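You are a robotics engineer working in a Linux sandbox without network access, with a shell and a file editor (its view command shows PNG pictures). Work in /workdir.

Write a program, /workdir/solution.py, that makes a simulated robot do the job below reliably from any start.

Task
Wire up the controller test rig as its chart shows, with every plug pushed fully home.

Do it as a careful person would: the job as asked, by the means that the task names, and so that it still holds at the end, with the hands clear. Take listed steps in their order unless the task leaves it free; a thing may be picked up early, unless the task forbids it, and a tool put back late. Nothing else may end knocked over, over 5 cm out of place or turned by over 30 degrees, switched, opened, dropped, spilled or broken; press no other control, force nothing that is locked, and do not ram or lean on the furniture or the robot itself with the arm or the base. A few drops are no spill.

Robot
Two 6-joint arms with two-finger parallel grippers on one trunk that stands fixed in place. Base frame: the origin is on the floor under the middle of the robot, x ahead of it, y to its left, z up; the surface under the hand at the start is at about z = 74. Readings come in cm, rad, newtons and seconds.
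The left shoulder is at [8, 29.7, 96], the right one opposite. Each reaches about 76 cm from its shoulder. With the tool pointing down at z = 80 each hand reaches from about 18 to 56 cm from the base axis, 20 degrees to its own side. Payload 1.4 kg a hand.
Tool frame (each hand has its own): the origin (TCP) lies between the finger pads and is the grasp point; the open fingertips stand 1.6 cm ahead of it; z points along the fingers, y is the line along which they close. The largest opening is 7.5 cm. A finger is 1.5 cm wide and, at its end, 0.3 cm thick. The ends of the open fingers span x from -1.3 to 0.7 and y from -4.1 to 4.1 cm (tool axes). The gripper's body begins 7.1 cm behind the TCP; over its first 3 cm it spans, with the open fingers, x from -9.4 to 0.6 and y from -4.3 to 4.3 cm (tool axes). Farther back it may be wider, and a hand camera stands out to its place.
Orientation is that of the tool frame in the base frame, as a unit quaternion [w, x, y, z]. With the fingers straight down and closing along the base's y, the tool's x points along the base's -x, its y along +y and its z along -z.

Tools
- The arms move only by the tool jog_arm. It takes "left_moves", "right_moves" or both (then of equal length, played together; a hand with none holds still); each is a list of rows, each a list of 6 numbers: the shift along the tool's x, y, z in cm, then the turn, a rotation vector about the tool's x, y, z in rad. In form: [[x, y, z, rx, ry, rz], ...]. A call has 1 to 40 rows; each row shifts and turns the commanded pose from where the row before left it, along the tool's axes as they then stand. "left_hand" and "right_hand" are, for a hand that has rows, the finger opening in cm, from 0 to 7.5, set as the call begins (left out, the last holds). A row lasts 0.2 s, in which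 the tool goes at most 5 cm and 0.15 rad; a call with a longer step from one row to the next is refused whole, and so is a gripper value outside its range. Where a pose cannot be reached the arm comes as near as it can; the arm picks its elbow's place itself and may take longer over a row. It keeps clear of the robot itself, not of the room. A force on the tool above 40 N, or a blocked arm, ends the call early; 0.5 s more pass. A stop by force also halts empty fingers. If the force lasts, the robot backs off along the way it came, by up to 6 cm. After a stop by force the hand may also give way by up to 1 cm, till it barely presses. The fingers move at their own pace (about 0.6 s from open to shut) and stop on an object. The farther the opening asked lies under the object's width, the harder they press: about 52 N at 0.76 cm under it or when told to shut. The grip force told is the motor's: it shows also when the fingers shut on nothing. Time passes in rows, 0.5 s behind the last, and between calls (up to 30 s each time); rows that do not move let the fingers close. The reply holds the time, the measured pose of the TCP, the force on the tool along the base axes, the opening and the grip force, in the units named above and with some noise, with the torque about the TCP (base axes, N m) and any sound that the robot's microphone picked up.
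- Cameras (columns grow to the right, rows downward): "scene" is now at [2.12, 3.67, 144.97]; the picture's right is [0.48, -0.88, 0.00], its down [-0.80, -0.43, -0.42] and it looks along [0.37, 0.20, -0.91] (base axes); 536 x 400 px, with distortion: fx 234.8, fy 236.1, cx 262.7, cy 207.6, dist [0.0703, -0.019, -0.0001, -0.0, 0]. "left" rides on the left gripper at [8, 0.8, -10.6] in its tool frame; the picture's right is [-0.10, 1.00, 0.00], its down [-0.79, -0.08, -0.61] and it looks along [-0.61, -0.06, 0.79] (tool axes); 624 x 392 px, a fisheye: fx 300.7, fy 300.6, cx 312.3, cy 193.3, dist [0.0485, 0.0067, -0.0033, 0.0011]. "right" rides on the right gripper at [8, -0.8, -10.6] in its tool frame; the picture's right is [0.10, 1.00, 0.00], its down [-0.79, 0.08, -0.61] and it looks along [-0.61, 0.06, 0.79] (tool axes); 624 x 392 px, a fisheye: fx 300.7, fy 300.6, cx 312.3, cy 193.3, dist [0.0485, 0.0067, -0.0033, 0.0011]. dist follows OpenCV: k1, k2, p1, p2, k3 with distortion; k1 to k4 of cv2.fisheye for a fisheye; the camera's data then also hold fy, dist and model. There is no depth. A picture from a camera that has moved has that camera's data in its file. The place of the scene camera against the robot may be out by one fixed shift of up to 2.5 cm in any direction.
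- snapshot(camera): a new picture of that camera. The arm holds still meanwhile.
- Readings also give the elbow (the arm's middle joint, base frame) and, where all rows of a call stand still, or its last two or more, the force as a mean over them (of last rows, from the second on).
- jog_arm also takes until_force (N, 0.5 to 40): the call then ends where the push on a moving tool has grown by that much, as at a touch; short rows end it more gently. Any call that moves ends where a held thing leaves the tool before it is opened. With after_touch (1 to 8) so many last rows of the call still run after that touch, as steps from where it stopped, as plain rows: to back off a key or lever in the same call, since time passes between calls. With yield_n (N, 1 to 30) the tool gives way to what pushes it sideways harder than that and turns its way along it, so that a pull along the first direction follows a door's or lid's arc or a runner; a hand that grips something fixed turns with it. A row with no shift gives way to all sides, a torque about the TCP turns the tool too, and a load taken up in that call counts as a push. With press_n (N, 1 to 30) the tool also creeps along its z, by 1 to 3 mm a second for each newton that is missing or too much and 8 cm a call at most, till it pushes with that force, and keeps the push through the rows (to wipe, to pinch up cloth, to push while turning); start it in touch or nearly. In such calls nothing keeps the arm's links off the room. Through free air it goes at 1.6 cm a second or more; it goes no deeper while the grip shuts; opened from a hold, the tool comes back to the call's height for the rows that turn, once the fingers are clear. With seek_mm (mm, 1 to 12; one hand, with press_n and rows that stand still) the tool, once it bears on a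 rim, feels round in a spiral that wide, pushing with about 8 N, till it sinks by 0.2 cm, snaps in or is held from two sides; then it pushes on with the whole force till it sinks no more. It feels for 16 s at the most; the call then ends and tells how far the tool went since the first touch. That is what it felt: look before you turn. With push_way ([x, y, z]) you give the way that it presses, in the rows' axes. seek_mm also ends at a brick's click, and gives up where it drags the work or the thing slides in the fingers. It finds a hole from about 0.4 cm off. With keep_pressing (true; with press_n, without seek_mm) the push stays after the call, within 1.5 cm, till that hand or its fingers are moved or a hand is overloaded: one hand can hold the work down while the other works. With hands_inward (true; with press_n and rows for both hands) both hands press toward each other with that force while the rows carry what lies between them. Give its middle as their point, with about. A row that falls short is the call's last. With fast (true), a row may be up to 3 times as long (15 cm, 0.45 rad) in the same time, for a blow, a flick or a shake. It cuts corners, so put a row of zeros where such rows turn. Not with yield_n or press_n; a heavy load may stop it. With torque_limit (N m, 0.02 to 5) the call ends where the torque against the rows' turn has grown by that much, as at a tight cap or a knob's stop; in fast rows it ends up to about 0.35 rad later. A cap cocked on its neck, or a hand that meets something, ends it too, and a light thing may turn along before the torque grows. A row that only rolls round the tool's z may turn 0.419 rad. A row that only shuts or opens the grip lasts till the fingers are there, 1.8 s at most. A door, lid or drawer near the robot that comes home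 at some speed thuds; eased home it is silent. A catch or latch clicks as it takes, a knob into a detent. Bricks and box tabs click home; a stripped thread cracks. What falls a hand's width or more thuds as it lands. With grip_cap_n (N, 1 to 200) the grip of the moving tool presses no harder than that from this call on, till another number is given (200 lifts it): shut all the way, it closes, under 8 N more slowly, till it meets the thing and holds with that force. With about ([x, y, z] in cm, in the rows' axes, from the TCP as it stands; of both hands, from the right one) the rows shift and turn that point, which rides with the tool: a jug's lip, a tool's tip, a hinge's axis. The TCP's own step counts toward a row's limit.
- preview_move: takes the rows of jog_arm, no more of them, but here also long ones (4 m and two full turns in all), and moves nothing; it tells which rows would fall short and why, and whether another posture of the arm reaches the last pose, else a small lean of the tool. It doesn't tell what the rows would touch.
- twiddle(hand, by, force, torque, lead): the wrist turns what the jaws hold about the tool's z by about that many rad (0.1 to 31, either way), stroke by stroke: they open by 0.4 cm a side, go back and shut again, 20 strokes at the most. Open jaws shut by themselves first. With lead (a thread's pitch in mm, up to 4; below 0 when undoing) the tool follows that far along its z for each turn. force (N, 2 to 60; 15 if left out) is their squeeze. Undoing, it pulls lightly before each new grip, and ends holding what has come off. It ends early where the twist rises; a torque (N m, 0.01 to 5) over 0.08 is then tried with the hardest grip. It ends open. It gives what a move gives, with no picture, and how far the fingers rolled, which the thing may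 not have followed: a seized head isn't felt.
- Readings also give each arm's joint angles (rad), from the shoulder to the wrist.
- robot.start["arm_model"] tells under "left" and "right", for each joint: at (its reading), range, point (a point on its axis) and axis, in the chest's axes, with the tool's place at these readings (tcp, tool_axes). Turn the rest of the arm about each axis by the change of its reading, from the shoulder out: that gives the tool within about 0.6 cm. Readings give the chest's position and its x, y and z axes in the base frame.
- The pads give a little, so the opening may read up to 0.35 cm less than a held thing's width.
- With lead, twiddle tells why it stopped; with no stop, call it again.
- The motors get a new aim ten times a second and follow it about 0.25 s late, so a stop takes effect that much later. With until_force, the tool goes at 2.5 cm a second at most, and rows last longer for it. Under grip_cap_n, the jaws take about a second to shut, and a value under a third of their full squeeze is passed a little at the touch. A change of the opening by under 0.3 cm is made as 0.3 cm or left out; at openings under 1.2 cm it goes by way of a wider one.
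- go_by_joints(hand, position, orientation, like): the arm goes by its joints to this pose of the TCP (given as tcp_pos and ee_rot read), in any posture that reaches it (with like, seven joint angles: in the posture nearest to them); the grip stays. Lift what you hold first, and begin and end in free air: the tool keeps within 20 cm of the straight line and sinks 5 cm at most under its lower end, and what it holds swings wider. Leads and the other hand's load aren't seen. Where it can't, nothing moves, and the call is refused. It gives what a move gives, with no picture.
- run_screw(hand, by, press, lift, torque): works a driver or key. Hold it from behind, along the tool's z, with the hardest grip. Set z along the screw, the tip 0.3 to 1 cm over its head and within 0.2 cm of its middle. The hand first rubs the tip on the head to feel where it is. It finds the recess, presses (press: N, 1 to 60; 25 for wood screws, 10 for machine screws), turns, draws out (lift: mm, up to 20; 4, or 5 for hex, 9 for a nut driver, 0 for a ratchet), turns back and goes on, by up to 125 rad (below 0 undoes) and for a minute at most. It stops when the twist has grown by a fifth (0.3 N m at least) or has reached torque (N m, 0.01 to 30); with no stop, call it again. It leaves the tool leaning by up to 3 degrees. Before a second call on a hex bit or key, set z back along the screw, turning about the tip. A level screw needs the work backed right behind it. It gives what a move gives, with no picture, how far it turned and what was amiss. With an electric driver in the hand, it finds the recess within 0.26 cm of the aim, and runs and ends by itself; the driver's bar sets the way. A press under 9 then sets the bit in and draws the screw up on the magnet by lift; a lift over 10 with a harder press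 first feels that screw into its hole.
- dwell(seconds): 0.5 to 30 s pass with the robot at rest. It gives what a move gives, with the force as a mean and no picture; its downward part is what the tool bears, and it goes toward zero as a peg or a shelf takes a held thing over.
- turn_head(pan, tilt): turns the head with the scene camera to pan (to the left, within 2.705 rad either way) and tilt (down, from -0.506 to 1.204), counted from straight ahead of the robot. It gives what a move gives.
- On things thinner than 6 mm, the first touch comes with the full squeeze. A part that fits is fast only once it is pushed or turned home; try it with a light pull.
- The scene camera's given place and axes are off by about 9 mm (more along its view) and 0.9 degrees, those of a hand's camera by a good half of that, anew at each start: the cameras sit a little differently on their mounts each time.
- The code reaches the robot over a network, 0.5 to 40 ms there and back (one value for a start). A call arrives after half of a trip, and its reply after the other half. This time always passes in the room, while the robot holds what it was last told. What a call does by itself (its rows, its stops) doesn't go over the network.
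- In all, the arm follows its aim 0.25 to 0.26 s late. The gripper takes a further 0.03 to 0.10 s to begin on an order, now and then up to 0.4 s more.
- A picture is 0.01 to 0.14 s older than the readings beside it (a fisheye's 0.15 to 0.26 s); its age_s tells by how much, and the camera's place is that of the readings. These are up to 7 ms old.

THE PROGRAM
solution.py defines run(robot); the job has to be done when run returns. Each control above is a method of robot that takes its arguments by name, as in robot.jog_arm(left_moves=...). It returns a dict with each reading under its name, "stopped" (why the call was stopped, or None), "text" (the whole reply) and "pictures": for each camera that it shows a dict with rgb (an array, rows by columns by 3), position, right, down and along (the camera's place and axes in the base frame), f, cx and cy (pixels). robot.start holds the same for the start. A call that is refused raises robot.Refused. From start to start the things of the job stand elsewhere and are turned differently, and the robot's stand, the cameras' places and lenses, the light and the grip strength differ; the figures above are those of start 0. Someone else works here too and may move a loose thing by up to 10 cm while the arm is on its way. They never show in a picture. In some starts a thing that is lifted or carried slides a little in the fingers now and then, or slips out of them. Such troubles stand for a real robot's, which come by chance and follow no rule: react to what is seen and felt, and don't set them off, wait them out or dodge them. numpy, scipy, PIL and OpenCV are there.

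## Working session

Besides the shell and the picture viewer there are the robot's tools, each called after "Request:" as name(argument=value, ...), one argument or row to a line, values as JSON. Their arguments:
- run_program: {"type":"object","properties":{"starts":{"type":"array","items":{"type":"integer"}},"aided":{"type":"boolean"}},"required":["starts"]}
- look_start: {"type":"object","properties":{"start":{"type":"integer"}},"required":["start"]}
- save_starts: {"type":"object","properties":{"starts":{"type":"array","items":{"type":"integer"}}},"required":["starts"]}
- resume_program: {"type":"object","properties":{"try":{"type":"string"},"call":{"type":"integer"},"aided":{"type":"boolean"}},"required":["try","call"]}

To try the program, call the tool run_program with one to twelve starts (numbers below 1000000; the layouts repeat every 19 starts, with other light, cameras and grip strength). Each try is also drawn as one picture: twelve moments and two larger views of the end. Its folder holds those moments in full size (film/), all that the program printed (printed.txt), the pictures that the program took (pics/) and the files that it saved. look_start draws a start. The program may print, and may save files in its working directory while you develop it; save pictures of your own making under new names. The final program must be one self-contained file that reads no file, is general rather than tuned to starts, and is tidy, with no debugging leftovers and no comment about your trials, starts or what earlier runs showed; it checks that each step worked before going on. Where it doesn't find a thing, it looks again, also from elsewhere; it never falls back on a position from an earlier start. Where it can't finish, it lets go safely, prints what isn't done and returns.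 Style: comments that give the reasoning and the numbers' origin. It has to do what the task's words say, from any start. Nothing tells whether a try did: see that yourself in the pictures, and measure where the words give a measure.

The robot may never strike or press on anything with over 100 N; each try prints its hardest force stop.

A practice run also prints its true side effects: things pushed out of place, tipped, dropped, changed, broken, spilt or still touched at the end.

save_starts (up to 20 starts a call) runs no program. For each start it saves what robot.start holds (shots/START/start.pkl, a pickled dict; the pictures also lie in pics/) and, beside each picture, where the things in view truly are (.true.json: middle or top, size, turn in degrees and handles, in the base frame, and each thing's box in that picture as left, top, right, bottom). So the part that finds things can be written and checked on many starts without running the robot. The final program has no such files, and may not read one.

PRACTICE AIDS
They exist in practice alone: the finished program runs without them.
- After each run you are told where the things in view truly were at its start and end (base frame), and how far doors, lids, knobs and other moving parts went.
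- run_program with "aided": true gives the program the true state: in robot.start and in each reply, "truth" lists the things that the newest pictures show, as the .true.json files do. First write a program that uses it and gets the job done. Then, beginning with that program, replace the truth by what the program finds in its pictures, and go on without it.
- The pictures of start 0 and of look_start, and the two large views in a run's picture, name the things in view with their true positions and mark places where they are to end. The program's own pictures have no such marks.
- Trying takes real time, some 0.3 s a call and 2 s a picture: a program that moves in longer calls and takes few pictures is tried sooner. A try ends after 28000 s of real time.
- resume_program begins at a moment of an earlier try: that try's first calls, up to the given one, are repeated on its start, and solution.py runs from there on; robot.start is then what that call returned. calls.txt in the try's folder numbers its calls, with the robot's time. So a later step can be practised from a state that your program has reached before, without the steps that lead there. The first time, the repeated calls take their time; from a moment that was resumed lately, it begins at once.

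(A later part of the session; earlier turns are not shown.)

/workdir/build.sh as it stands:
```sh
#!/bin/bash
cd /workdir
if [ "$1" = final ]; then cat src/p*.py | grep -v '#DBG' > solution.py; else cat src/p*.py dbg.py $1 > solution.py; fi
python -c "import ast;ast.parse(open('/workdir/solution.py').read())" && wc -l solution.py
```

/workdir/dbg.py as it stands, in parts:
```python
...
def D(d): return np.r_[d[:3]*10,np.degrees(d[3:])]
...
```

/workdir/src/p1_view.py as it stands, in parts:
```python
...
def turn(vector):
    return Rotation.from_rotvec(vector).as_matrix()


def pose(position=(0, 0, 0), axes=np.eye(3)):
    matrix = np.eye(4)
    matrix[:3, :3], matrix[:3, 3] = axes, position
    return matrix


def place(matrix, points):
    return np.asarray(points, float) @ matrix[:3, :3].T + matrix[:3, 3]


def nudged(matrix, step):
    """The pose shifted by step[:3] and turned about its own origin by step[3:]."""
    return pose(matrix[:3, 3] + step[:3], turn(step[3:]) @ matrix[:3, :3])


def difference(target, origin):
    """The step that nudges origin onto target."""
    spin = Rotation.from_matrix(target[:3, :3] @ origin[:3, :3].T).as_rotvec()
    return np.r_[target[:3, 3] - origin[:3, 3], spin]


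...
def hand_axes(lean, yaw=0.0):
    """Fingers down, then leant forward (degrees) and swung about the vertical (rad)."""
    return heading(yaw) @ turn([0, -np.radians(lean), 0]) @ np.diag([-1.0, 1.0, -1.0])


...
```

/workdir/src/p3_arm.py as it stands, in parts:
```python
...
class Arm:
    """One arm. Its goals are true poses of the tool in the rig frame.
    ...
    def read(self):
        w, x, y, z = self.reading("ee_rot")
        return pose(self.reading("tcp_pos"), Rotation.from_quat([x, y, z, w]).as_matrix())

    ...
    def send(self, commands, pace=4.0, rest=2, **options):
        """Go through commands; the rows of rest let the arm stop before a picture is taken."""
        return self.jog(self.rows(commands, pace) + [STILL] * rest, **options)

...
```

```bash
cd /workdir && cat src/p2_shape.py; sed -n 180,205p src/p5_job.py; cat dbg.py lib.py brief.sh last.sh ed.py sub.py
```

```text
# ---------------------------------------------------------------- outlines

def section(x, width, height, radius):
    """Points round a rounded rectangle that stands across the x axis."""
    quarter = np.arange(24) // 6
    angle = (quarter + np.arange(24) % 6 / 5) * np.pi / 2
    y = np.where(quarter % 3 == 0, 1, -1) * (width / 2 - radius) + radius * np.cos(angle)
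    z = np.where(quarter < 2, 1, -1) * (height / 2 - radius) + radius * np.sin(angle)
    return np.stack([np.full(24, x), y, z], axis=1)


def cone(x0, radius0, x1, radius1):
    return np.vstack([section(x, 2 * r, 2 * r, r) for x, r in ((x0, radius0), (x1, radius1))])


class Kind:
    """A kind of plug. Its frame: x along it, the origin on the shoulder behind the metal tip."""

    def __init__(self, colour, width, height, length, tip, relief=1.02):
        self.colour, self.width, self.height, self.length, self.tip = colour, width, height, length, tip
        radius = width / 2 if width == height else .23
        body = np.vstack([section(x, width, height, radius) for x in (0, -length)])
        end = -length - relief
        # Body and strain relief are measured; the cord hides the relief's end.
        self.parts = [body, cone(-length, .41, end, .27)]
        self.covers = [cone(end + .1, .3, end - 1, .3)]

    def fit(self, picture, prior, slack, reaches, solids=()):
        """Fit this plug's outline; only edges with none of its colour beyond them count."""
        ground = np.clip(1.25 - 4 * cv2.blur(picture.leads[self.colour], (2, 2)), 0, 1)
        return fit_outline(picture, picture.tint(self.colour), ground,
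                           (self.parts, self.covers, solids), prior, slack, reaches)


KINDS = {"audio": Kind("green", 1.05, 1.05, 2.7, 1.5, relief=1.22),
         "slim": Kind("yellow", 1.35, 1.0, 2.75, .7), "wide": Kind("yellow", 1.66, 1.11, 2.76, 1.0),
         "barrel": Kind("red", 1.17, 1.17, 2.7, 1.1), "video": Kind("blue", 2.07, 1.22, 2.76, 1.0)}


def outline(picture, where, parts, covers, solids=()):
    """Points along the silhouette of convex parts: on the thing, in the picture, and their normals.

    Points are left out where a cover lies before or behind them, or a solid before them.
    """
    hulls = []
    for vertices in parts + covers:
        uv = picture.pixels(place(where, vertices))
        order = cv2.convexHull(uv.astype(np.float32), returnPoints=False)[:, 0]
        along = np.roll(uv[order], -1, 0) - uv[order]
        length = np.linalg.norm(along, axis=1) + 1e-9
        hulls.append((vertices[order], uv[order], along[:, ::-1] * [1, -1] / length[:, None], length))
    found = []
    for k, (vertices, uv, normals, length) in enumerate(hulls[:len(parts)]):
        run = np.r_[0, np.cumsum(length)]
        marks = np.arange(.5, run[-1], max(1.0, run[-1] / 120))
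        edge = np.searchsorted(run, marks) - 1
        share = ((marks - run[edge]) / length[edge])[:, None]
        points = vertices[edge] * (1 - share) + np.roll(vertices, -1, 0)[edge] * share
        at = picture.pixels(place(where, points))
        free = picture.holds(at, 4)
        for _, corners, sides, _ in hulls[:k] + hulls[k + 1:]:
            free &= (((at + normals[edge])[:, None] - corners) * sides).sum(2).max(1) > 1.5
        rays = np.linspace(place(where, points), picture.pose[:3, 3], 80)[1:25]
        for solid in solids:
            faces = ConvexHull(solid).equations
            free &= (rays @ faces[:, :3].T + faces[:, 3]).max(2).min(0) > 0
        found.append((points[free], at[free], normals[edge][free]))
    return [np.concatenate(column) for column in zip(*found)]


def find_edges(field, ground, at, normals, reach):
    """How far along each normal the field drops most toward the ground, and by how much."""
    offsets = np.arange(-reach - 3, reach + 3.01, .25)
    uv = at[:, None] + normals[:, None] * offsets[:, None]
    profile, beyond = (map_coordinates(image, [uv[..., 1], uv[..., 0]], order=1, mode="nearest")
                       for image in (field, ground))
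    slope = -gaussian_filter1d(profile, 3.2, axis=1, order=1, mode="nearest")
    peaks = (slope[:, 12:-12] > slope[:, 11:-13]) & (slope[:, 12:-12] >= slope[:, 13:-11])
    drops = (profile[:, 3:-21] - profile[:, 21:-3]) * beyond[:, 24:] * peaks
    row, i = np.arange(len(at)), drops.argmax(1) + 12
    fine = np.clip(summit(slope[row, i - 1], slope[row, i], slope[row, i + 1]), -1, 1)
    return offsets[i] + .25 * fine, drops.max(1)


def fit_outline(picture, field, ground, shape, prior, slack, reaches):
    """Move a shape from prior till its silhouette lies on the edges of the field.

    slack says how far (cm, rad; in the shape's own axes) prior may be out: six
    numbers, or a matrix whose columns are such steps. Returns the pose and the
    share of the silhouette that has an edge within 0.8 px.
    """
    basis = np.diag(slack) if np.ndim(slack) == 1 else slack
    state, share = np.zeros(6), 0.0

    def moved(x):
        step = basis @ x
        return prior @ pose(step[:3], turn(step[3:]))

    for reach in reaches:
        points, at, normals = outline(picture, moved(state), *shape)
        if len(points) < 15:
            return prior, 0.0
        offset, drop = find_edges(field, ground, at, normals, reach)
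        good = drop > max(.09 * picture.level, .15 * np.percentile(drop, 80))
        if good.sum() < 10:
            return prior, 0.0

        def misses(x):
            return (((picture.pixels(place(moved(x), points)) - at) * normals).sum(1) - offset)[good]

        for _ in range(3):
            miss = misses(state)
            slopes = np.stack([(misses(state + 1e-3 * e) - miss) / 1e-3 for e in np.eye(6)], axis=1)
            # Neighbouring edge points share their errors, so each counts as if 1 px unsure.
            weight = 1 / (1 + (miss / (.08 * reach ** 2 + .25)) ** 2)
            normal = slopes.T @ (slopes * weight[:, None]) + np.eye(6)
            state = state - np.linalg.solve(normal, slopes.T @ (weight * miss) + state)
        share = (abs(misses(state)) < .8).sum() / len(points)
    return moved(state), share


# The corner of the fingertips that is lowest when the hand leans forward (tool frame).
CORNER = np.array([.55, 0, 1.6])


def finger_parts(opening):
    """The last 2.6 cm of both wedge-shaped fingers in the tool frame, and their roots."""
    def level(side, z, near, far, thick_near, thick_far):
        return [(x, side * (opening / 2 + y), z)
                for x, y in ((near, 0), (far, 0), (near, thick_near), (far, thick_far))]

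    tips = [level(s, 1.6, .55, -.58, .28, .28) + level(s, -1, .55, -2.66, .74, .6) for s in (1, -1)]
    roots = [level(s, -.9, .7, -2.66, .85, .7) + level(s, -4, .7, -6, 3, 3) for s in (1, -1)]
    return list(np.array(tips)), list(np.array(roots))


def find_mount(pictures, mount, opening):
    """Where the camera really sits on the hand, from the open fingertips in its pictures.

    The fingers stay put from picture to picture, so in the brightest of all they
    stand dark against a light ground. Returns the mount and how well it fits.
    """
    picture = copy.copy(pictures[0])
    picture.pose = mount
    dark = -np.max([p.rgb.max(2) for p in pictures], axis=0)
    fingers = finger_parts(opening)
    points, _, normals = outline(picture, pose(), *fingers)
    shifts = np.mgrid[-1.6:1.7:.16, -1.3:1.4:.16, -1.6:1.7:.32].reshape(3, -1).T
    at = picture.pixels(points[::3] + shifts[:, None])
    soft = cv2.GaussianBlur(dark, (0, 0), 1.5)
    inner, outer = (map_coordinates(soft, (at + side * normals[::3]).T[::-1], order=1, mode="nearest")
                    for side in (-3, 3))
    start = shifts[np.clip(inner - outer, -60, 60).sum(0).argmax()]
    tool, share = fit_outline(picture, dark, np.ones_like(dark), fingers, pose(start),
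                              [1, 1, 1, .005, .005, .005], (8, 5, 3, 2, 1.5))
    return inverse(tool) @ mount, share


# ---------------------------------------------------------------- plugs on the mat

TOP_RES = 8         # px per cm of the view from above
TOP_X, TOP_Y = np.meshgrid(-np.arange(34 * TOP_RES) / TOP_RES,
                           40 - np.arange(80 * TOP_RES) / TOP_RES, indexing="ij")
ABOVE = np.stack([TOP_X, TOP_Y, np.full(TOP_X.shape, MAT + .5)], axis=-1)


def plug_stencil(kind, yaw):
    """Weights that add up to 1 on a plug with its cord and clear mat around it."""
    ahead, left = -np.mgrid[-4 * TOP_RES:4 * TOP_RES + 1, -4 * TOP_RES:4 * TOP_RES + 1] / TOP_RES
    along = ahead * np.cos(yaw) + left * np.sin(yaw)
    across = abs(left * np.cos(yaw) - ahead * np.sin(yaw))
    body = (abs(along) < 1.3) & (across < kind.width / 2 - .05)
    cord = (along < -1.6) & (along > -3.2) & (across < .2)
    sides = (abs(along) < 1.3) & (abs(across - kind.width / 2 - .6) < .3)
    ahead = (abs(along - 2.4) < .6) & (across < kind.width / 2)
    behind = (abs(along + 2.6) < .6) & (abs(across - .85) < .3)
    return sum(weight * area / area.sum() for weight, area in
               ((.8, body), (.2, cord), (-.35, sides), (-.25, ahead), (-.2, behind))).astype(np.float32)


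def fit_lying(picture, kind, guess, reaches):
    """Fit a plug that lies on the mat; its height and tilt have little freedom."""
    prior = pose([*guess[:2, 3], MAT + kind.height / 2], heading(yaw_of(guess)))
    return kind.fit(picture, prior, [.7, .7, .02, .01, .015, .3], reaches)


def find_plugs(picture, colour):
    """The plugs of one colour on the mat, as (fit, name of kind, pose), best first."""
    shown = picture.sample(picture.leads[colour], ABOVE)
    names = [name for name, kind in KINDS.items() if kind.colour == colour]
    yaws = np.radians(np.arange(-180, 180, 12))
    scores = np.array([cv2.filter2D(shown, -1, plug_stencil(KINDS[names[0]], yaw),
                                    borderType=cv2.BORDER_CONSTANT) for yaw in yaws])
    best = scores.max(0)
    found = []
    for _ in range(5):
        v, u = np.unravel_index(best.argmax(), best.shape)
        if best[v, u] < .5:
            break
        middle, yaw = ABOVE[v, u], yaws[scores[:, v, u].argmax()]
        best[np.linalg.norm(ABOVE - middle, axis=-1) < 1.6] = 0
        fits = []
        for name in names:
            for way in (yaw, yaw + np.pi):
                guess = pose(middle, heading(way)) @ pose([1.35, 0, 0])
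                where, share = fit_lying(picture, KINDS[name], guess, (5, 3, 2, 1.5))
                fits.append((share - .1 * (way != yaw), name, where))
        found.append(max(fits, key=lambda fit: fit[0]))
    plugs = []
    for fit in sorted(found, key=lambda fit: -fit[0]):
        # A strain relief can pass for a small plug that faces backward, inside the real one.
        if fit[0] > .45 and all(axis_gap(fit[2], other[2]) > .8 for other in plugs):
            plugs.append(fit)
    return plugs


def axis_gap(first, second):
    """The least distance between two plugs' axes, from shoulder to strain relief."""
    axis = np.linspace([0, 0, 0], [-3.7, 0, 0], 12)
    return np.linalg.norm(place(first, axis)[:, None] - place(second, axis), axis=2).min()


def fit_plugged(picture, kind, socket):
    """Fit a plug that sits in a socket, at whatever depth it shows best."""
    fits = [kind.fit(picture, pose([x, SOCKETS[socket][0], 0]), [.4, .06, .02, .01, .01, .04], (4, 3, 2, 1.5))
            for x in (0, -.5, -1)]
    return max(fits, key=lambda fit: fit[1])


def fit_near(picture, kind, where, slack, opening, reaches):
    """Fit a plug near or between the fingers, at the distance that a view from above gave.

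    One camera can't tell a shift along its line of sight. A leant hand's camera grazes
    the mat, so 1 mm of error in its height would make 3 mm in distance; the plug's
    height is left free instead. slack is for: sideways, upward, roll, pitch, yaw.
    """
    rise = np.cross(place(inverse(where), picture.pose[:3, 3]), [0, 1, 0]) * [.3, 0, 1]
    basis = np.diag([0, *slack])
    basis[:3, 2] = slack[1] * rise / np.linalg.norm(rise)
    fingers = [place(picture.tool, part) for part in finger_parts(opening)[0]]
    return kind.fit(picture, where, basis, reaches, fingers)
    def push(self, socket, rise):
        """Push with a growing force till the plug snaps home; returns whether it did."""
        arm, y = self.arm, SOCKETS[socket][0]
        arm.sounds = ""
        arm.send([arm.aim(self.before(socket, -.35, rise))], pace=.2)
        where = self.watch()
        trim = np.array([0, 0, rise])
        for force, sway in PUSHES:
            offset = (self.tip_offset(where, socket) - [0, 0, rise]) * [0, 1, 1]
            if force <= 12 and np.linalg.norm(offset) > .1 and where[0, 3] < .3 - self.kind.tip:
                trim = np.clip(trim - .6 * offset, -.5, .5)
            shoulder = [where[0, 3] + .1, y, 0] + trim
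            circle = [[0, 1.5 * sway * np.sin(a), sway * np.cos(a)] for a in np.arange(8) * np.pi / 4]
            # Beyond 22 N the wrist would count as blocked; a push that dips a little eases it.
            load = np.array([force, 0, -1.4 * max(0, force - 22)])
            stopped = arm.send([arm.loaded(self.holding(pose(shoulder + step)), load, self.held[:3, 3])
                                for step in np.array(circle + [[0, 0, 0]])], pace=.6)
            where = self.watch()
            log(arm, 'push', force, arm.sounds, self.tip_offset(where, socket), 'trim', trim, arm.reading('ft_force'), stopped)  #DBG
            # In its mouth, a plug comes to within 0.6 cm of home at 12 N.
            if "snap" in arm.sounds or stopped or (force >= 12 and where[0, 3] < -.75):
                break
        # A little of the push stays, so that easing off doesn't pull the plug out again.
        rest = self.holding(pose([where[0, 3], y, 0] + trim))
        arm.send([arm.loaded(rest, np.array([1.5, 0, 0]), self.held[:3, 3])], pace=1.5)
        log(arm, 'RESULT', socket, arm.sounds, force, where[:3, 3] - [0, y, 0], arm.reading('ft_force'))  #DBG


np.set_printoptions(precision=2,suppress=True,linewidth=250)
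def D(d): return np.r_[d[:3]*10,np.degrees(d[3:])]
LOGF=[];NP=[0]
def log(arm,*a):
    if not LOGF: LOGF.append(open('log.txt','w'))
    if a[0]=='jog' and not a[-1] and not arm.reply.get('heard'): return
    if a[0]=='jog': a=a[:3]+((a[3] or '')[:300],arm.reply.get('heard'),arm.reading('ft_force'),arm.reading('wrist_torque'),arm.tool()[:3,3],arm.angles())
    if a[0]=='preview' and 'every row' in a[1]: return
    print('%.0f %s #%d'%(arm.reply['clock'],arm.side[0],NP[0]),*a,file=LOGF[0],flush=True)
_snap=Arm.snapshot
def _snapshot(self):
    NP[0]+=1;return _snap(self)
Arm.snapshot=_snapshot
TOPS=[]
def draw_top(job,plugs,paths,chosen,spot):
    if not job.pictures: return
    X,Y=np.meshgrid(3-np.arange(34*9)/9,38-np.arange(74*9)/9,indexing='ij')
    P=np.stack([X,Y,np.full(X.shape,MAT+.4)],-1);ps=job.pictures[:2]
    im=np.where((Y>0)[...,None],ps[0].sample(ps[0].rgb,P),ps[-1].sample(ps[-1].rgb,P))
    im=np.ascontiguousarray(np.clip(im*140/ps[0].level,0,255).astype(np.uint8))
    px=lambda q:(np.c_[38-np.reshape(q,(-1,2))[:,1],3-np.reshape(q,(-1,2))[:,0]]*9).round().astype(np.int32)
    for pl in plugs:
        c=place(pose([*pl.pose[:2,3],0],heading(yaw_of(pl.pose))),cords_near(pl))
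        for u,v in np.unique(px(c[:,:2]),axis=0):
            if 0<=v<im.shape[0] and 0<=u<im.shape[1] and (u+v)%2: im[v,u]=255
        cv2.polylines(im,[px([pl.at(0)[:2],pl.at(2.7)[:2]])],False,(0,0,0),1)
    if chosen is not None:
        cv2.circle(im,tuple(map(int,px(chosen.at(1.3)[:2])[0])),22,(255,0,255),1)
        if spot is None: cv2.polylines(im,[px(paths[chosen])],False,(255,0,255),1)
        else: cv2.circle(im,tuple(map(int,px(spot[:2,3])[0])),6,(255,0,255),2)
    cv2.putText(im,'%d t%.0f'%(len(TOPS),job.arms[0].reply['clock']),(3,300),0,.5,(255,255,0),1)
    TOPS.append(im);ims=TOPS+[im*0]*(-len(TOPS)%3)
    cv2.imwrite('tops.png',np.vstack([np.hstack(ims[i:i+3]) for i in range(0,len(ims),3)])[...,::-1])
    import pickle
    with open('tops.pkl','ab') as f: pickle.dump(dict(n=NP[0],home=set(job.home),pics=[(p.pose,p.tool,p.marks) for p in job.pictures],mats=[a.mat for a in job.arms],plugs=[(p.name,p.pose,p.socket) for p in plugs],chosen=None if chosen is None else plugs.index(chosen),spot=spot),f)
import pickle,json,time,glob,sys,os
for f in sorted(glob.glob('/workdir/src/p*.py')): exec(compile(open(f).read(),f,'exec'))
np.set_printoptions(precision=2,suppress=True,linewidth=170)
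def loadpic(png):
    d=json.load(open(png[:-4]+'.json'));d['rgb']=cv2.imread(png)[...,::-1];return Picture(d)
def save(n,rgb): cv2.imwrite(n,np.ascontiguousarray(np.clip(rgb,0,255).astype(np.uint8)[...,::-1]))
def D(d): return np.r_[d[:3]*10,np.degrees(d[3:])]
def zoom(p,centre,pts=(),half=(50,40),s=5,gamma=.8):
    M=np.array([[-s,0,(centre[0]+half[0])*s],[0,-s,(centre[1]+half[1])*s]],float)
    im=cv2.warpAffine((255*(p.rgb/255.)**gamma).astype(np.uint8),M,(2*half[0]*s,2*half[1]*s),flags=cv2.INTER_CUBIC)
    for P,col in pts:
        for q in np.reshape(P,(-1,2)):
            u=M@np.r_[q,1];cv2.circle(im,(int(u[0]*4),int(u[1]*4)),4,col,-1,cv2.LINE_AA,2)
    return im
def grid(ims,cols):
    ims=list(ims);ims+=[ims[0]*0]*(-len(ims)%cols)
    return np.vstack([np.hstack(ims[i:i+cols]) for i in range(0,len(ims),cols)])
def plot(series,w=640,h=160,title=''):
    im=np.full((h,w,3),255,np.uint8);lo=min(np.min(s) for s in series);hi=max(np.max(s) for s in series)+1e-9
    cols=[(0,0,220),(230,120,0),(0,150,0),(200,0,0)]
    y0=int(h-8-(0-lo)/(hi-lo)*(h-16));cv2.line(im,(0,y0),(w,y0),(200,200,200))
    for s,c in zip(series,cols):
        P=np.c_[45+np.arange(len(s))/max(len(s)-1,1)*(w-50),h-8-(np.array(s)-lo)/(hi-lo)*(h-16)].astype(np.int32)
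        cv2.polylines(im,[P],False,c,1,cv2.LINE_AA)
        for p in P: cv2.circle(im,tuple(map(int,p)),1,c,-1)
    for t,y in ((f'{hi:.2f} {title}',12),(f'{lo:.2f}',h-4)): cv2.putText(im,t,(0,y),0,.4,(0,0,0))
    im[-1]=0;return im
def pics(run):
    d=glob.glob('/workdir/runs/%s*/pics/'%run)[0]
    fs=sorted((f for f in os.listdir(d) if f.endswith('png') and not f.startswith('000')),key=lambda f:int(f.split('_')[0]))
    return [None]+[d+f for f in fs]
def show(run,ids,cols=4,crop=(200,40,440,260),s=2,name='v/a.png'):
    fs=pics(run);ims=[]
    for i in ids:
        im=cv2.imread(fs[i])[crop[1]:crop[3],crop[0]:crop[2],::-1]
        im=cv2.resize((255*(im/255.)**.75).astype(np.uint8),None,fx=s,fy=s,interpolation=cv2.INTER_CUBIC if s>1 else cv2.INTER_AREA)[::-1,::-1].copy()
        cv2.putText(im,str(i),(5,20),0,.7,(255,0,255),2);ims.append(im)
    save(name,grid(ims,cols))
#!/bin/bash
# brief.sh RUNPREFIX [tags]
for d in /workdir/runs/$1*; do echo "== $(basename $d)"; grep -E " (${2:-CHOSEN|RESULT|MISS|jog|check}) " $d/log.txt | grep -vE " jog [0-9]+ [^ ]+  snap" | sed -e 's/the force on the tool //' -e 's/(the readings are from after the stop)//' -e 's/; the commanded pose is now the measured one//' | cut -c1-${W:-150}; done
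#!/bin/bash
ls -d /workdir/runs/* | tail -1
class Ed:
    def __init__(self,f): self.f='/workdir/'+f;self.s=open(self.f).read()
    def sub(self,a,b):
        assert self.s.count(a)==1,(self.s.count(a),a)
        self.s=self.s.replace(a,b);return self
    def between(self,a,b,new):
        i=self.s.index(a);j=self.s.index(b,i) if b else len(self.s)
        self.s=self.s[:i]+new+self.s[j:];return self
    def save(self): open(self.f,'w').write(self.s)

WIRING={k:v for k,v in WIRING.items() if k in ('12 V','POWER','IN','VIDEO')}
```

```bash
cd /workdir && ls runs | tail -12; ls runs/015_start0; cat t5.py; W=200 ./brief.sh 015_start0 | head -60
```

```text
008_start8
009_start8
010_start8
011_start8
012_start8
013_start8
014_start3
014_start8
015_start0
015_start3
015_start5
015_start8
calls.txt
film
film.png
log.txt
pics
printed.txt
solution.py
tops.pkl
tops.png
from lib import *
S=pickle.load(open('shots/3/start.pkl','rb'))
c=Chain(S,'right');print(c.range.T)
q0=np.array(S['right_joint angles'])[Chain.JOINTS]
for lean in (-10,3,15,25):
  for z in (93,97):
    row=[]
    for y in (-29.7,-15,0,10):
        ok=[]
        for x in np.arange(20,50,1.):
            q=c.solve(pose([x,y,z],hand_axes(lean)),q0)
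            if np.all((q>c.range[:,0]+.08)&(q<c.range[:,1]-.08)) and np.abs(difference(c.forward(q)[0],pose([x,y,z],hand_axes(lean)))).max()<.01: ok.append(x)
        row.append('y%d:%s'%(y,(int(min(ok)),int(max(ok))) if ok else None))
    print(lean,z,*row)
== 015_start0
25 l #8 CHOSEN barrel 12 V True cost -0.6 room 3.00 False shed 0.0 40 1.9 False None
62 l #23 RESULT 12 V snap 16 [-0.06  0.04  0.06] [-5.6  2.5  0.8]
68 l #25 CHOSEN barrel POWER True cost -0.3 room 3.00 False shed 0.0 40 1.9 False None
107 l #39 RESULT POWER snap 16 [ 0.04  0.03 -0.01] [-6.5  0.9  3.6]
112 l #41 CHOSEN audio HEADSET True cost 0.2 room 3.00 False shed 0.0 40 1.9 False None
152 l #55 RESULT HEADSET snap 16 [-0.03 -0.01  0.08] [-4.1  0.6  1. ]
157 l #57 CHOSEN audio AUDIO True cost -0.6 room 2.87 False shed 0.0 40 1.9 False None
204 l #75 RESULT AUDIO snap 19 [-0.15  0.07  0.1 ] [-6.1  0.9  4. ]
212 r #77 CHOSEN video IN True cost 0.2 room 3.00 False shed 0.0 40 1.9 False None
264 r #99 RESULT IN snap 25 [-0.09  0.05  0.03] [ 1.8  0.8 -8.1]
270 l #101 CHOSEN slim DATA False cost 21.0 room -0.67 True shed 3.1 10 1.9 False [-10.   14.   -2.7]
303 l #117 CHOSEN slim DATA True cost 0.2 room 1.72 False shed 0.0 40 1.9 False None
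336 l #129 RESULT DATA snap 8 [-0.03 -0.    0.04] [-7.5  0.2  5.1]
341 l #131 CHOSEN wide PAD 2 False cost 6.0 room 3.00 False shed 0.0 10 1.9 False [-10.    -8.5   -2.65]
375 l #142 CHOSEN wide PAD 2 True cost 1.2 room 2.57 False shed 0.0 40 1.9 False None
417 l #160 RESULT PAD 2  12 [-0.99 -0.11 -0.03] [ 0.8 -1.6 -1.9]
437 l #169 RESULT PAD 2  12 [-0.79  0.09  0.02] [-1.  -0.5 -3.7]
455 l #176 RESULT PAD 2  12 [-0.91 -0.02 -0.16] [-11.4   0.2   9.3]
465 l #180 CHOSEN wide PAD 2 True cost 0.1 room 3.00 False shed 0.0 40 1.9 False None
508 l #197 RESULT PAD 2 snap 16 [-0.06  0.06  0.  ] [-4.4 -0.6  0.9]
513 l #199 CHOSEN video VIDEO False cost 21.0 room -1.03 True shed 3.4 10 1.9 False [-11.   -11.    -2.59]
527 l #202 CHOSEN video VIDEO False cost 23.8 room -1.03 True shed 2.8 10 1.3 False [-11.   -11.    -2.59]
558 l #211 jog 10 3.0  pop [ 0.7  1.  -1.6] [0.06 0.   0.02] [-16.52  16.11  19.73] [-0.04  0.02  1.83  1.22  1.5   0.06]
558 l #213 CHOSEN video VIDEO False cost 24.0 room -1.03 True shed 2.9 10 1.9 False [-11.    -9.    -2.59]
571 l #216 CHOSEN video VIDEO False cost 25.5 room -1.03 True shed 3.4 10 1.9 False [-10.    -9.    -2.59]
584 l #219 CHOSEN video VIDEO True cost 28.2 room -1.03 True shed 3.8 40 1.9 False None
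598 l #222 CHOSEN video VIDEO False cost 15.5 room 1.27 True shed 0.0 -15 1.3 False [-10.    -9.    -2.59]
611 l #225 CHOSEN video VIDEO True cost 30.4 room -1.03 True shed 4.2 40 2.2 False None
625 l #228 CHOSEN video VIDEO True cost 31.4 room -1.03 True shed 3.6 40 1.6 False None
640 l #231 CHOSEN video VIDEO False cost 21.6 room 0.57 True shed 0.0 10 1.3 False [-10.    -9.    -2.59]
653 l #234 CHOSEN video VIDEO True cost 33.8 room -1.03 True shed 4.1 36 2.2 False None
667 l #237 CHOSEN video VIDEO True cost 37.2 room -1.03 True shed 3.9 40 1.9 False None
682 l #240 CHOSEN video VIDEO False cost 28.4 room 1.47 True shed 0.0 -15 1.3 False [-10.    -9.    -2.59]
691 l #240 jog 12 3.351500000000006  thud [ 0.   0.6 -0.2] [0.   0.05 0.04] [-11.02  -7.68   3.75] [ 0.7   0.94  1.16  1.24  1.57 -0.32]
695 l #243 CHOSEN video VIDEO True cost 39.4 room -1.03 True shed 4.2 40 2.2 False None
709 l #246 CHOSEN video VIDEO True cost 40.4 room -1.03 True shed 3.6 40 1.6 False None
723 l #249 CHOSEN video VIDEO True cost 41.8 room -1.03 True shed 4.1 36 2.2 False None
739 l #253 CHOSEN video VIDEO False cost 43.9 room -1.03 True shed 4.1 10 2.6 False [-10.    -8.5   -2.59]
753 l #257 CHOSEN video VIDEO True cost 46.2 room -1.03 True shed 3.9 40 1.9 False None
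767 l #260 CHOSEN video VIDEO True cost 47.4 room -1.03 True shed 4.2 40 2.2 False None
780 l #263 CHOSEN video VIDEO True cost 48.4 room -1.03 True shed 3.6 40 1.6 False None
794 l #266 CHOSEN video VIDEO True cost 49.8 room -1.03 True shed 4.1 36 2.2 False None
```

View /workdir/start0/pics/000_scene.png

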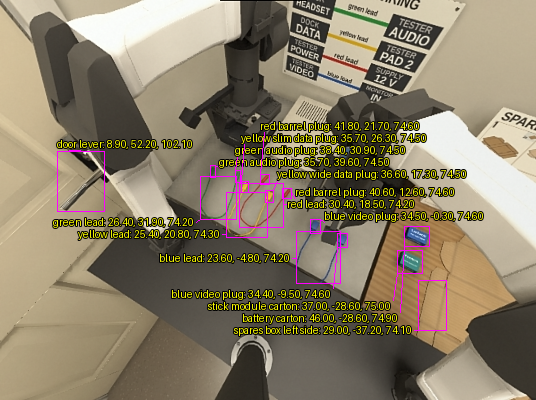

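```bash
cd /workdir && python -c "
import cv2
im=cv2.imread('runs/015_start0/tops.png');print(im.shape)
cv2.imwrite('v/a.png',im[:306*4])
im=cv2.imread('runs/015_start5/tops.png');print(im.shape)
cv2.imwrite('v/b.png',im[:306*4])"
```

```text
(3060, 1998, 3)
(918, 1998, 3)
```

View /workdir/v/a.png

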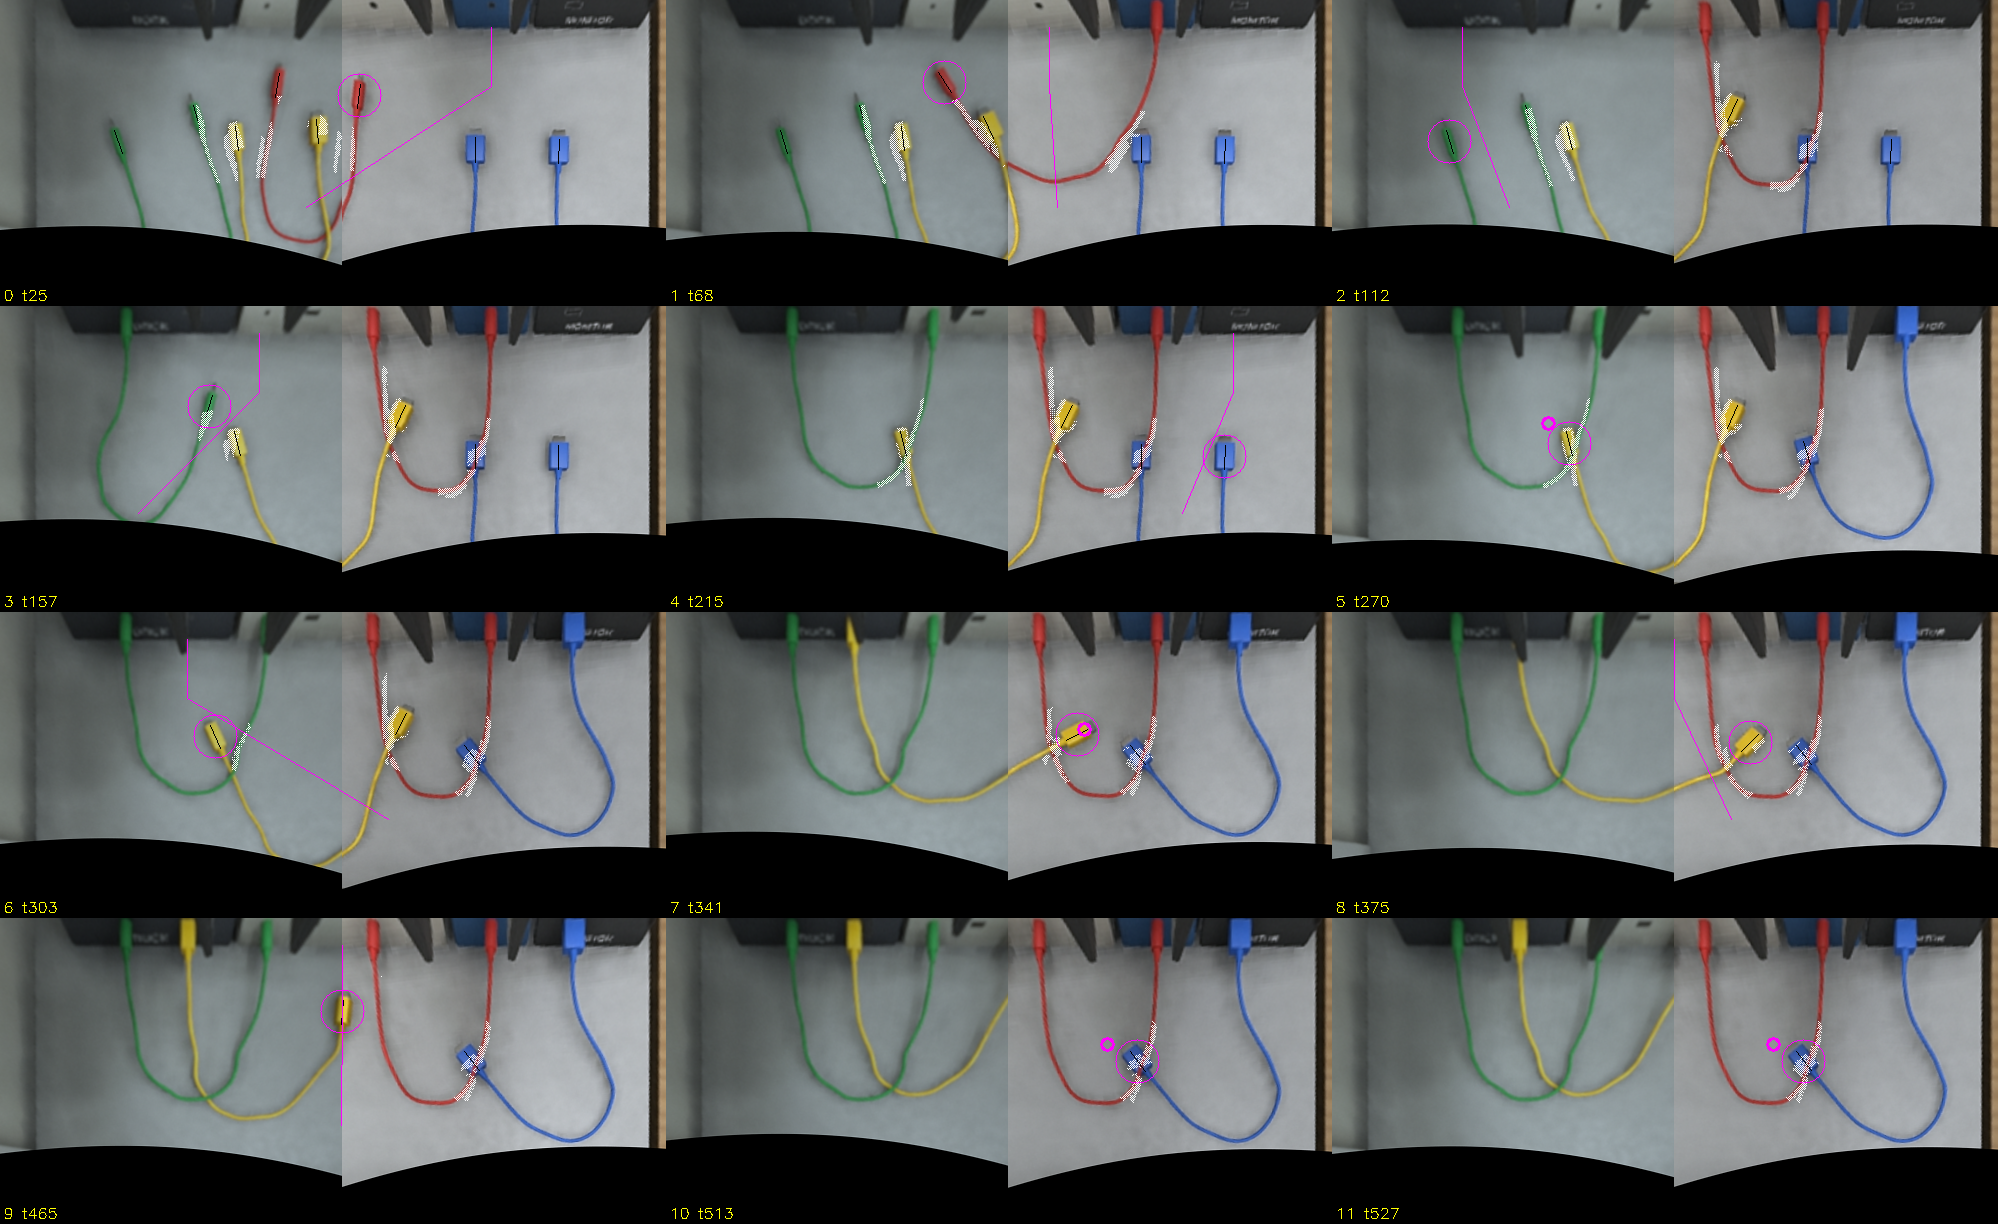

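View /workdir/v/b.png

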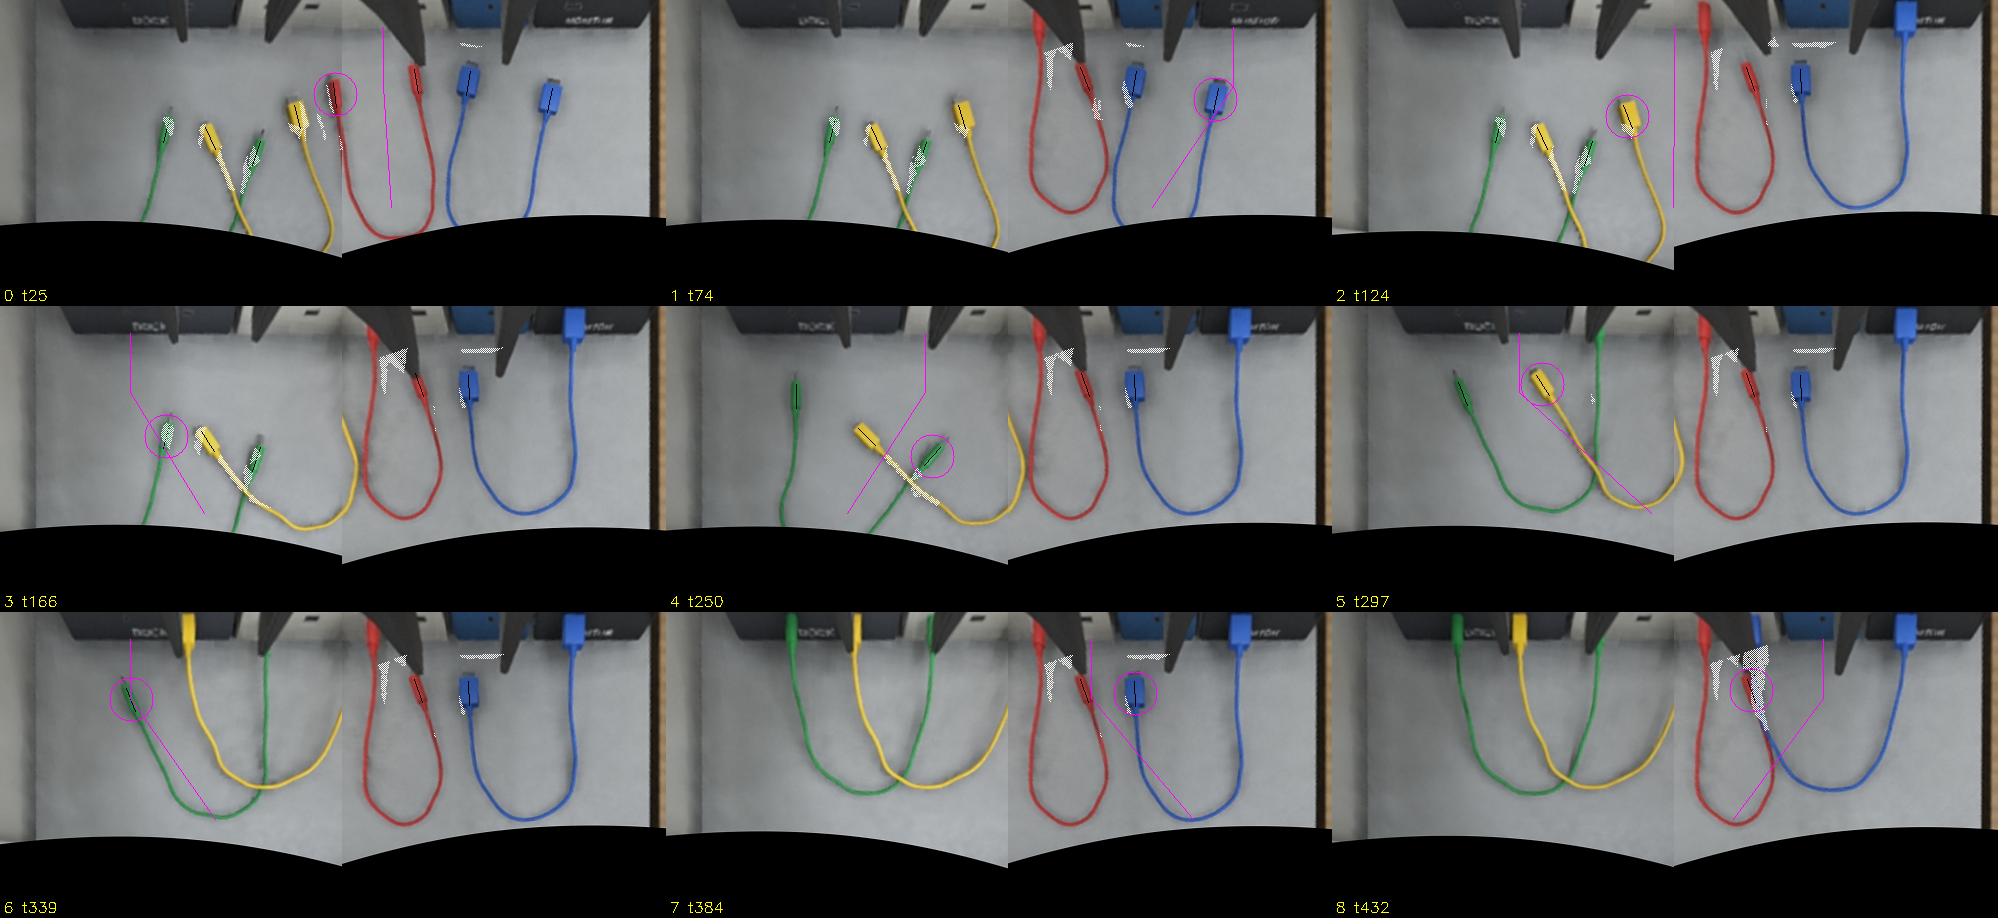

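```bash
cd /workdir && awk '$1>=395 && $1<=457' runs/015_start0/log.txt | cut -c1-170 | grep -v snag; echo; grep -n "RESULT" runs/015_start5/log.txt | cut -c1-100
```

```text
395 l #150 watch 10 0.88 sh [-8.91 -9.59  1.38] rot [  1.48   5.27 -40.75] c [-1.84 -0.03 -0.56]
397 l #151 watch 13 0.94 sh [-3.96 -0.56  1.98] rot [-0.1   3.49 -1.63] c [-1.84 -0.05 -0.55]
399 l #152 watch 13 0.93 sh [-2.66 -0.02 -0.14] rot [0.18 1.   0.5 ] c [-1.84 -0.05 -0.56]
400 l #153 watch 12 0.94 sh [-1.52  0.27 -0.28] rot [0.34 0.05 1.01] c [-1.84 -0.05 -0.57]
402 l #154 watch 12 0.96 sh [-1.37  0.18 -0.18] rot [ 0.4  -0.5   0.63] c [-1.84 -0.04 -0.57]
403 l #155 watch 12 0.91 sh [-1.39  0.09 -0.2 ] rot [ 0.16 -0.26  0.32] c [-1.84 -0.04 -0.57]
404 l #156 watch 12 0.93 sh [-1.38 -0.02 -0.17] rot [-0.15  0.2   0.01] c [-1.84 -0.04 -0.57]
406 l #157 watch 12 0.92 sh [-1.   -0.2  -0.03] rot [-0.22  1.34 -0.44] c [-1.83 -0.03 -0.56]
409 l #158 watch 12 0.92 sh [-1.   -0.13 -0.01] rot [-0.1   0.14 -0.21] c [-1.84 -0.04 -0.56]
409 l #158 push 4  [ 0.   -0.14 -0.02] trim [0.   0.13 0.03] [-3.6 -1.   0.1] None
412 l #159 watch 12 0.93 sh [-0.99 -0.11 -0.04] rot [-0.07  0.66 -0.84] c [-1.83 -0.04 -0.56]
412 l #159 push 8  [ 0.01 -0.13 -0.05] trim [0.   0.21 0.04] [-5.3 -2.4 -0.8] None
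416 l #160 watch 12 0.95 sh [-0.99 -0.11 -0.03] rot [-0.21  0.53 -0.9 ] c [-1.83 -0.04 -0.56]
416 l #160 push 12  [ 0.01 -0.13 -0.03] trim [0.   0.28 0.07] [-7.5 -2.1 -3.2] None
417 l #160 RESULT PAD 2  12 [-0.99 -0.11 -0.03] [ 0.8 -1.6 -1.9]
419 l #161 watch 13 0.93 sh [-2.21  0.21  0.08] rot [ 0.12  0.25 -0.58] c [-1.83 -0.04 -0.56]
420 l #162 watch 13 0.98 sh [-1.27 -0.3   0.63] rot [-0.34 -0.94 -0.39] c [-1.84 -0.03 -0.56]
421 l #163 watch 13 0.95 sh [-1.42 -0.21  0.34] rot [-0.11 -0.44 -0.4 ] c [-1.84 -0.04 -0.56]
423 l #164 watch 13 0.93 sh [-1.55 -0.16  0.18] rot [-0.16 -0.1  -0.2 ] c [-1.83 -0.04 -0.56]
424 l #165 watch 12 0.92 sh [-1.55 -0.1   0.1 ] rot [-0.1   0.1  -0.08] c [-1.83 -0.04 -0.56]
426 l #166 watch 12 0.93 sh [-0.99  0.23 -0.2 ] rot [0.12 0.7  0.53] c [-1.84 -0.04 -0.56]
429 l #167 watch 13 0.94 sh [-0.92  0.13  0.02] rot [0.4  1.13 0.61] c [-1.83 -0.04 -0.55]
429 l #167 push 4  [ 0.08  0.14 -0.  ] trim [ 0.   -0.14  0.42] [-2.4  0.  -2.4] None
432 l #168 watch 12 0.96 sh [-0.86  0.11  0.02] rot [0.38 0.83 0.68] c [-1.83 -0.04 -0.56]
432 l #168 push 8  [0.14 0.12 0.  ] trim [ 0.   -0.23  0.5 ] [-2.4 -1.3 -3.4] None
436 l #169 watch 12 0.92 sh [-0.79  0.09  0.02] rot [0.56 0.72 0.77] c [-1.83 -0.04 -0.56]
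436 l #169 push 12  [0.21 0.1  0.01] trim [ 0.  -0.3  0.5] [-5.8 -1.2 -7.1] None
437 l #169 RESULT PAD 2  12 [-0.79  0.09  0.02] [-1.  -0.5 -3.7]
439 l #170 watch 13 0.75 sh [-2.12  0.48 -0.53] rot [0.5  0.5  0.62] c [-1.84 -0.04 -0.56]
440 l #171 watch 12 0.94 sh [-1.3   0.02  0.12] rot [-0.15 -0.55  0.66] c [-1.83 -0.04 -0.56]
442 l #172 watch 13 0.95 sh [-1.38 -0.03 -0.07] rot [-0.24 -0.11  0.45] c [-1.83 -0.04 -0.56]
444 l #173 watch 13 0.92 sh [-0.96 -0.01 -0.2 ] rot [-0.04 -0.03  0.34] c [-1.83 -0.04 -0.56]
447 l #174 watch 12 0.93 sh [-0.96 -0.01 -0.2 ] rot [ 0.29 -0.31  0.29] c [-1.83 -0.04 -0.56]
447 l #174 push 4  [ 0.04 -0.01 -0.19] trim [ 0.    0.   -0.18] [-13.5  -0.8  11.5] None
450 l #175 watch 12 0.94 sh [-0.94 -0.02 -0.19] rot [ 0.33 -0.34  0.13] c [-1.83 -0.04 -0.56]
450 l #175 push 8  [ 0.06 -0.02 -0.19] trim [ 0.    0.   -0.18] [-17.8   0.5  11.5] None
454 l #176 watch 12 0.94 sh [-0.91 -0.02 -0.16] rot [ 0.22 -0.4   0.03] c [-1.84 -0.04 -0.56]
454 l #176 push 12  [ 0.09 -0.02 -0.16] trim [ 0.    0.   -0.18] [-19.9   0.6   9.7] None
455 l #176 RESULT PAD 2  12 [-0.91 -0.02 -0.16] [-11.4   0.2   9.3]

31:62 l #22 RESULT POWER snap 16 [-0.05  0.01  0.03] [-2.  -0.1 -1.2]
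69:117 r #43 RESULT IN snap 25 [-0.06  0.06  0.01] [-1.8  0.6 -3.3]
98:161 l #59 RESULT PAD 2 snap 16 [ 0.01 -0.04 -0.02] [-7.7  0.7  4.7]
125:203 l #75 RESULT HEADSET  12 [-0.89 -0.04  0.17] [-4.   0.3  5.9]
138:222 l #83 RESULT HEADSET  12 [-1.54 -0.04  0.19] [-0.4 -1.3 -2.3]
150:241 l #90 RESULT HEADSET  12 [-1.67 -0.01 -0.14] [ 1.7  0.2 -2.4]
180:292 l #109 RESULT AUDIO snap 16 [-0.14 -0.01  0.06] [-6.8 -0.6  5.5]
208:334 l #125 RESULT DATA snap 12 [-0.   -0.07  0.  ] [-8.   0.3 11.3]
237:378 l #141 RESULT HEADSET snap 16 [ 0.12 -0.05  0.02] [-7.1 -1.9  5.2]
268:426 l #159 RESULT VIDEO snap 16 [-0.05 -0.04 -0.01] [-4.9  1.3  4.3]
302:479 l #178 RESULT 12 V snap 16 [-0.01  0.02  0.04] [-5.1  1.8  2.9]
```

```bash
cd /workdir && cat > exp.py <<'EOF'
def run(robot):
    rng=np.random.default_rng(0)
    arms=[Arm(robot,'left'),Arm(robot,'right')]
    for arm in arms: arm.send([pose([32, 28 * arm.sign, 97], hand_axes(20))], rest=0)
    out=[]
    for arm,ys in ((arms[0],(14.5,36)),(arms[1],(-10,))):
        for y in ys:
            base=pose([41,y,82],hand_axes(40))
            arm.send([pose([38,y,92],hand_axes(30)),base],opening=2.0)
            tip=np.array([-1.2,0,3.3])
            def dither(goal,amps,axis):
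                c=place(goal,tip);res=[]
                for a in amps:
                    R=turn(np.array(axis)*a);res.append(pose(c-R@c,R)@goal)
                return res
            modes={'none':([],None),
                   'rot6':([.04,-.03,.022,-.015,.009,-.004],(0,1,1)),
                   'rot10':([.04,.04,-.028,-.028,.018,.018,-.01,-.01,.004,.004],(0,1,1)),
                   'rot4':([.04,-.03,.018,-.008],(0,1,1)),
                   'rot12':([.05*(-.8)**k for k in range(12)],(0,1,1))}
            for name,(amps,axis) in modes.items():
                E=[];t0=arm.reply['clock']
                for k in range(12):
                    goal=nudged(base,np.r_[rng.uniform(-.4,.4,3),0,0,0])
                    arm.send(dither(goal,amps,axis)+[goal],pace=3.0,rest=1)
                    E.append(place(arm.read(),tip)-place(goal,tip))
                E=np.array(E)*10
                print(arm.side,y,name,'mean',E.mean(0),'sd',E.std(0),'dsd',np.diff(E,axis=0).std(0)/1.41,'t',round((arm.reply['clock']-t0)/12,1))
            E=[]
            for k in range(8):
                arm.send([],rest=2);E.append(place(arm.read(),tip)-place(goal,tip))
            print('still',np.array(E).T*10)
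            arm.send([pose([38,y,92],hand_axes(30))])
        arm.send([pose([32, 28 * arm.sign, 97], hand_axes(20))], rest=0)
    arm=arms[1]
    arm.send([pose([40,0,99],hand_axes(0))]);print(arm.reply['text'],list(arm.reply),D(difference(arm.command,arm.read())))
    arm.send([pose([32,-28,97],hand_axes(20))]);print(arm.reply['text'][:300],D(difference(arm.command,arm.read())))
    arm.command=arm.read()
    arm.send([pose([32,-20,97],hand_axes(20))]);print(D(difference(arm.command,arm.read())))
EOF
./build.sh exp.py
```

```text
1374 solution.py
```

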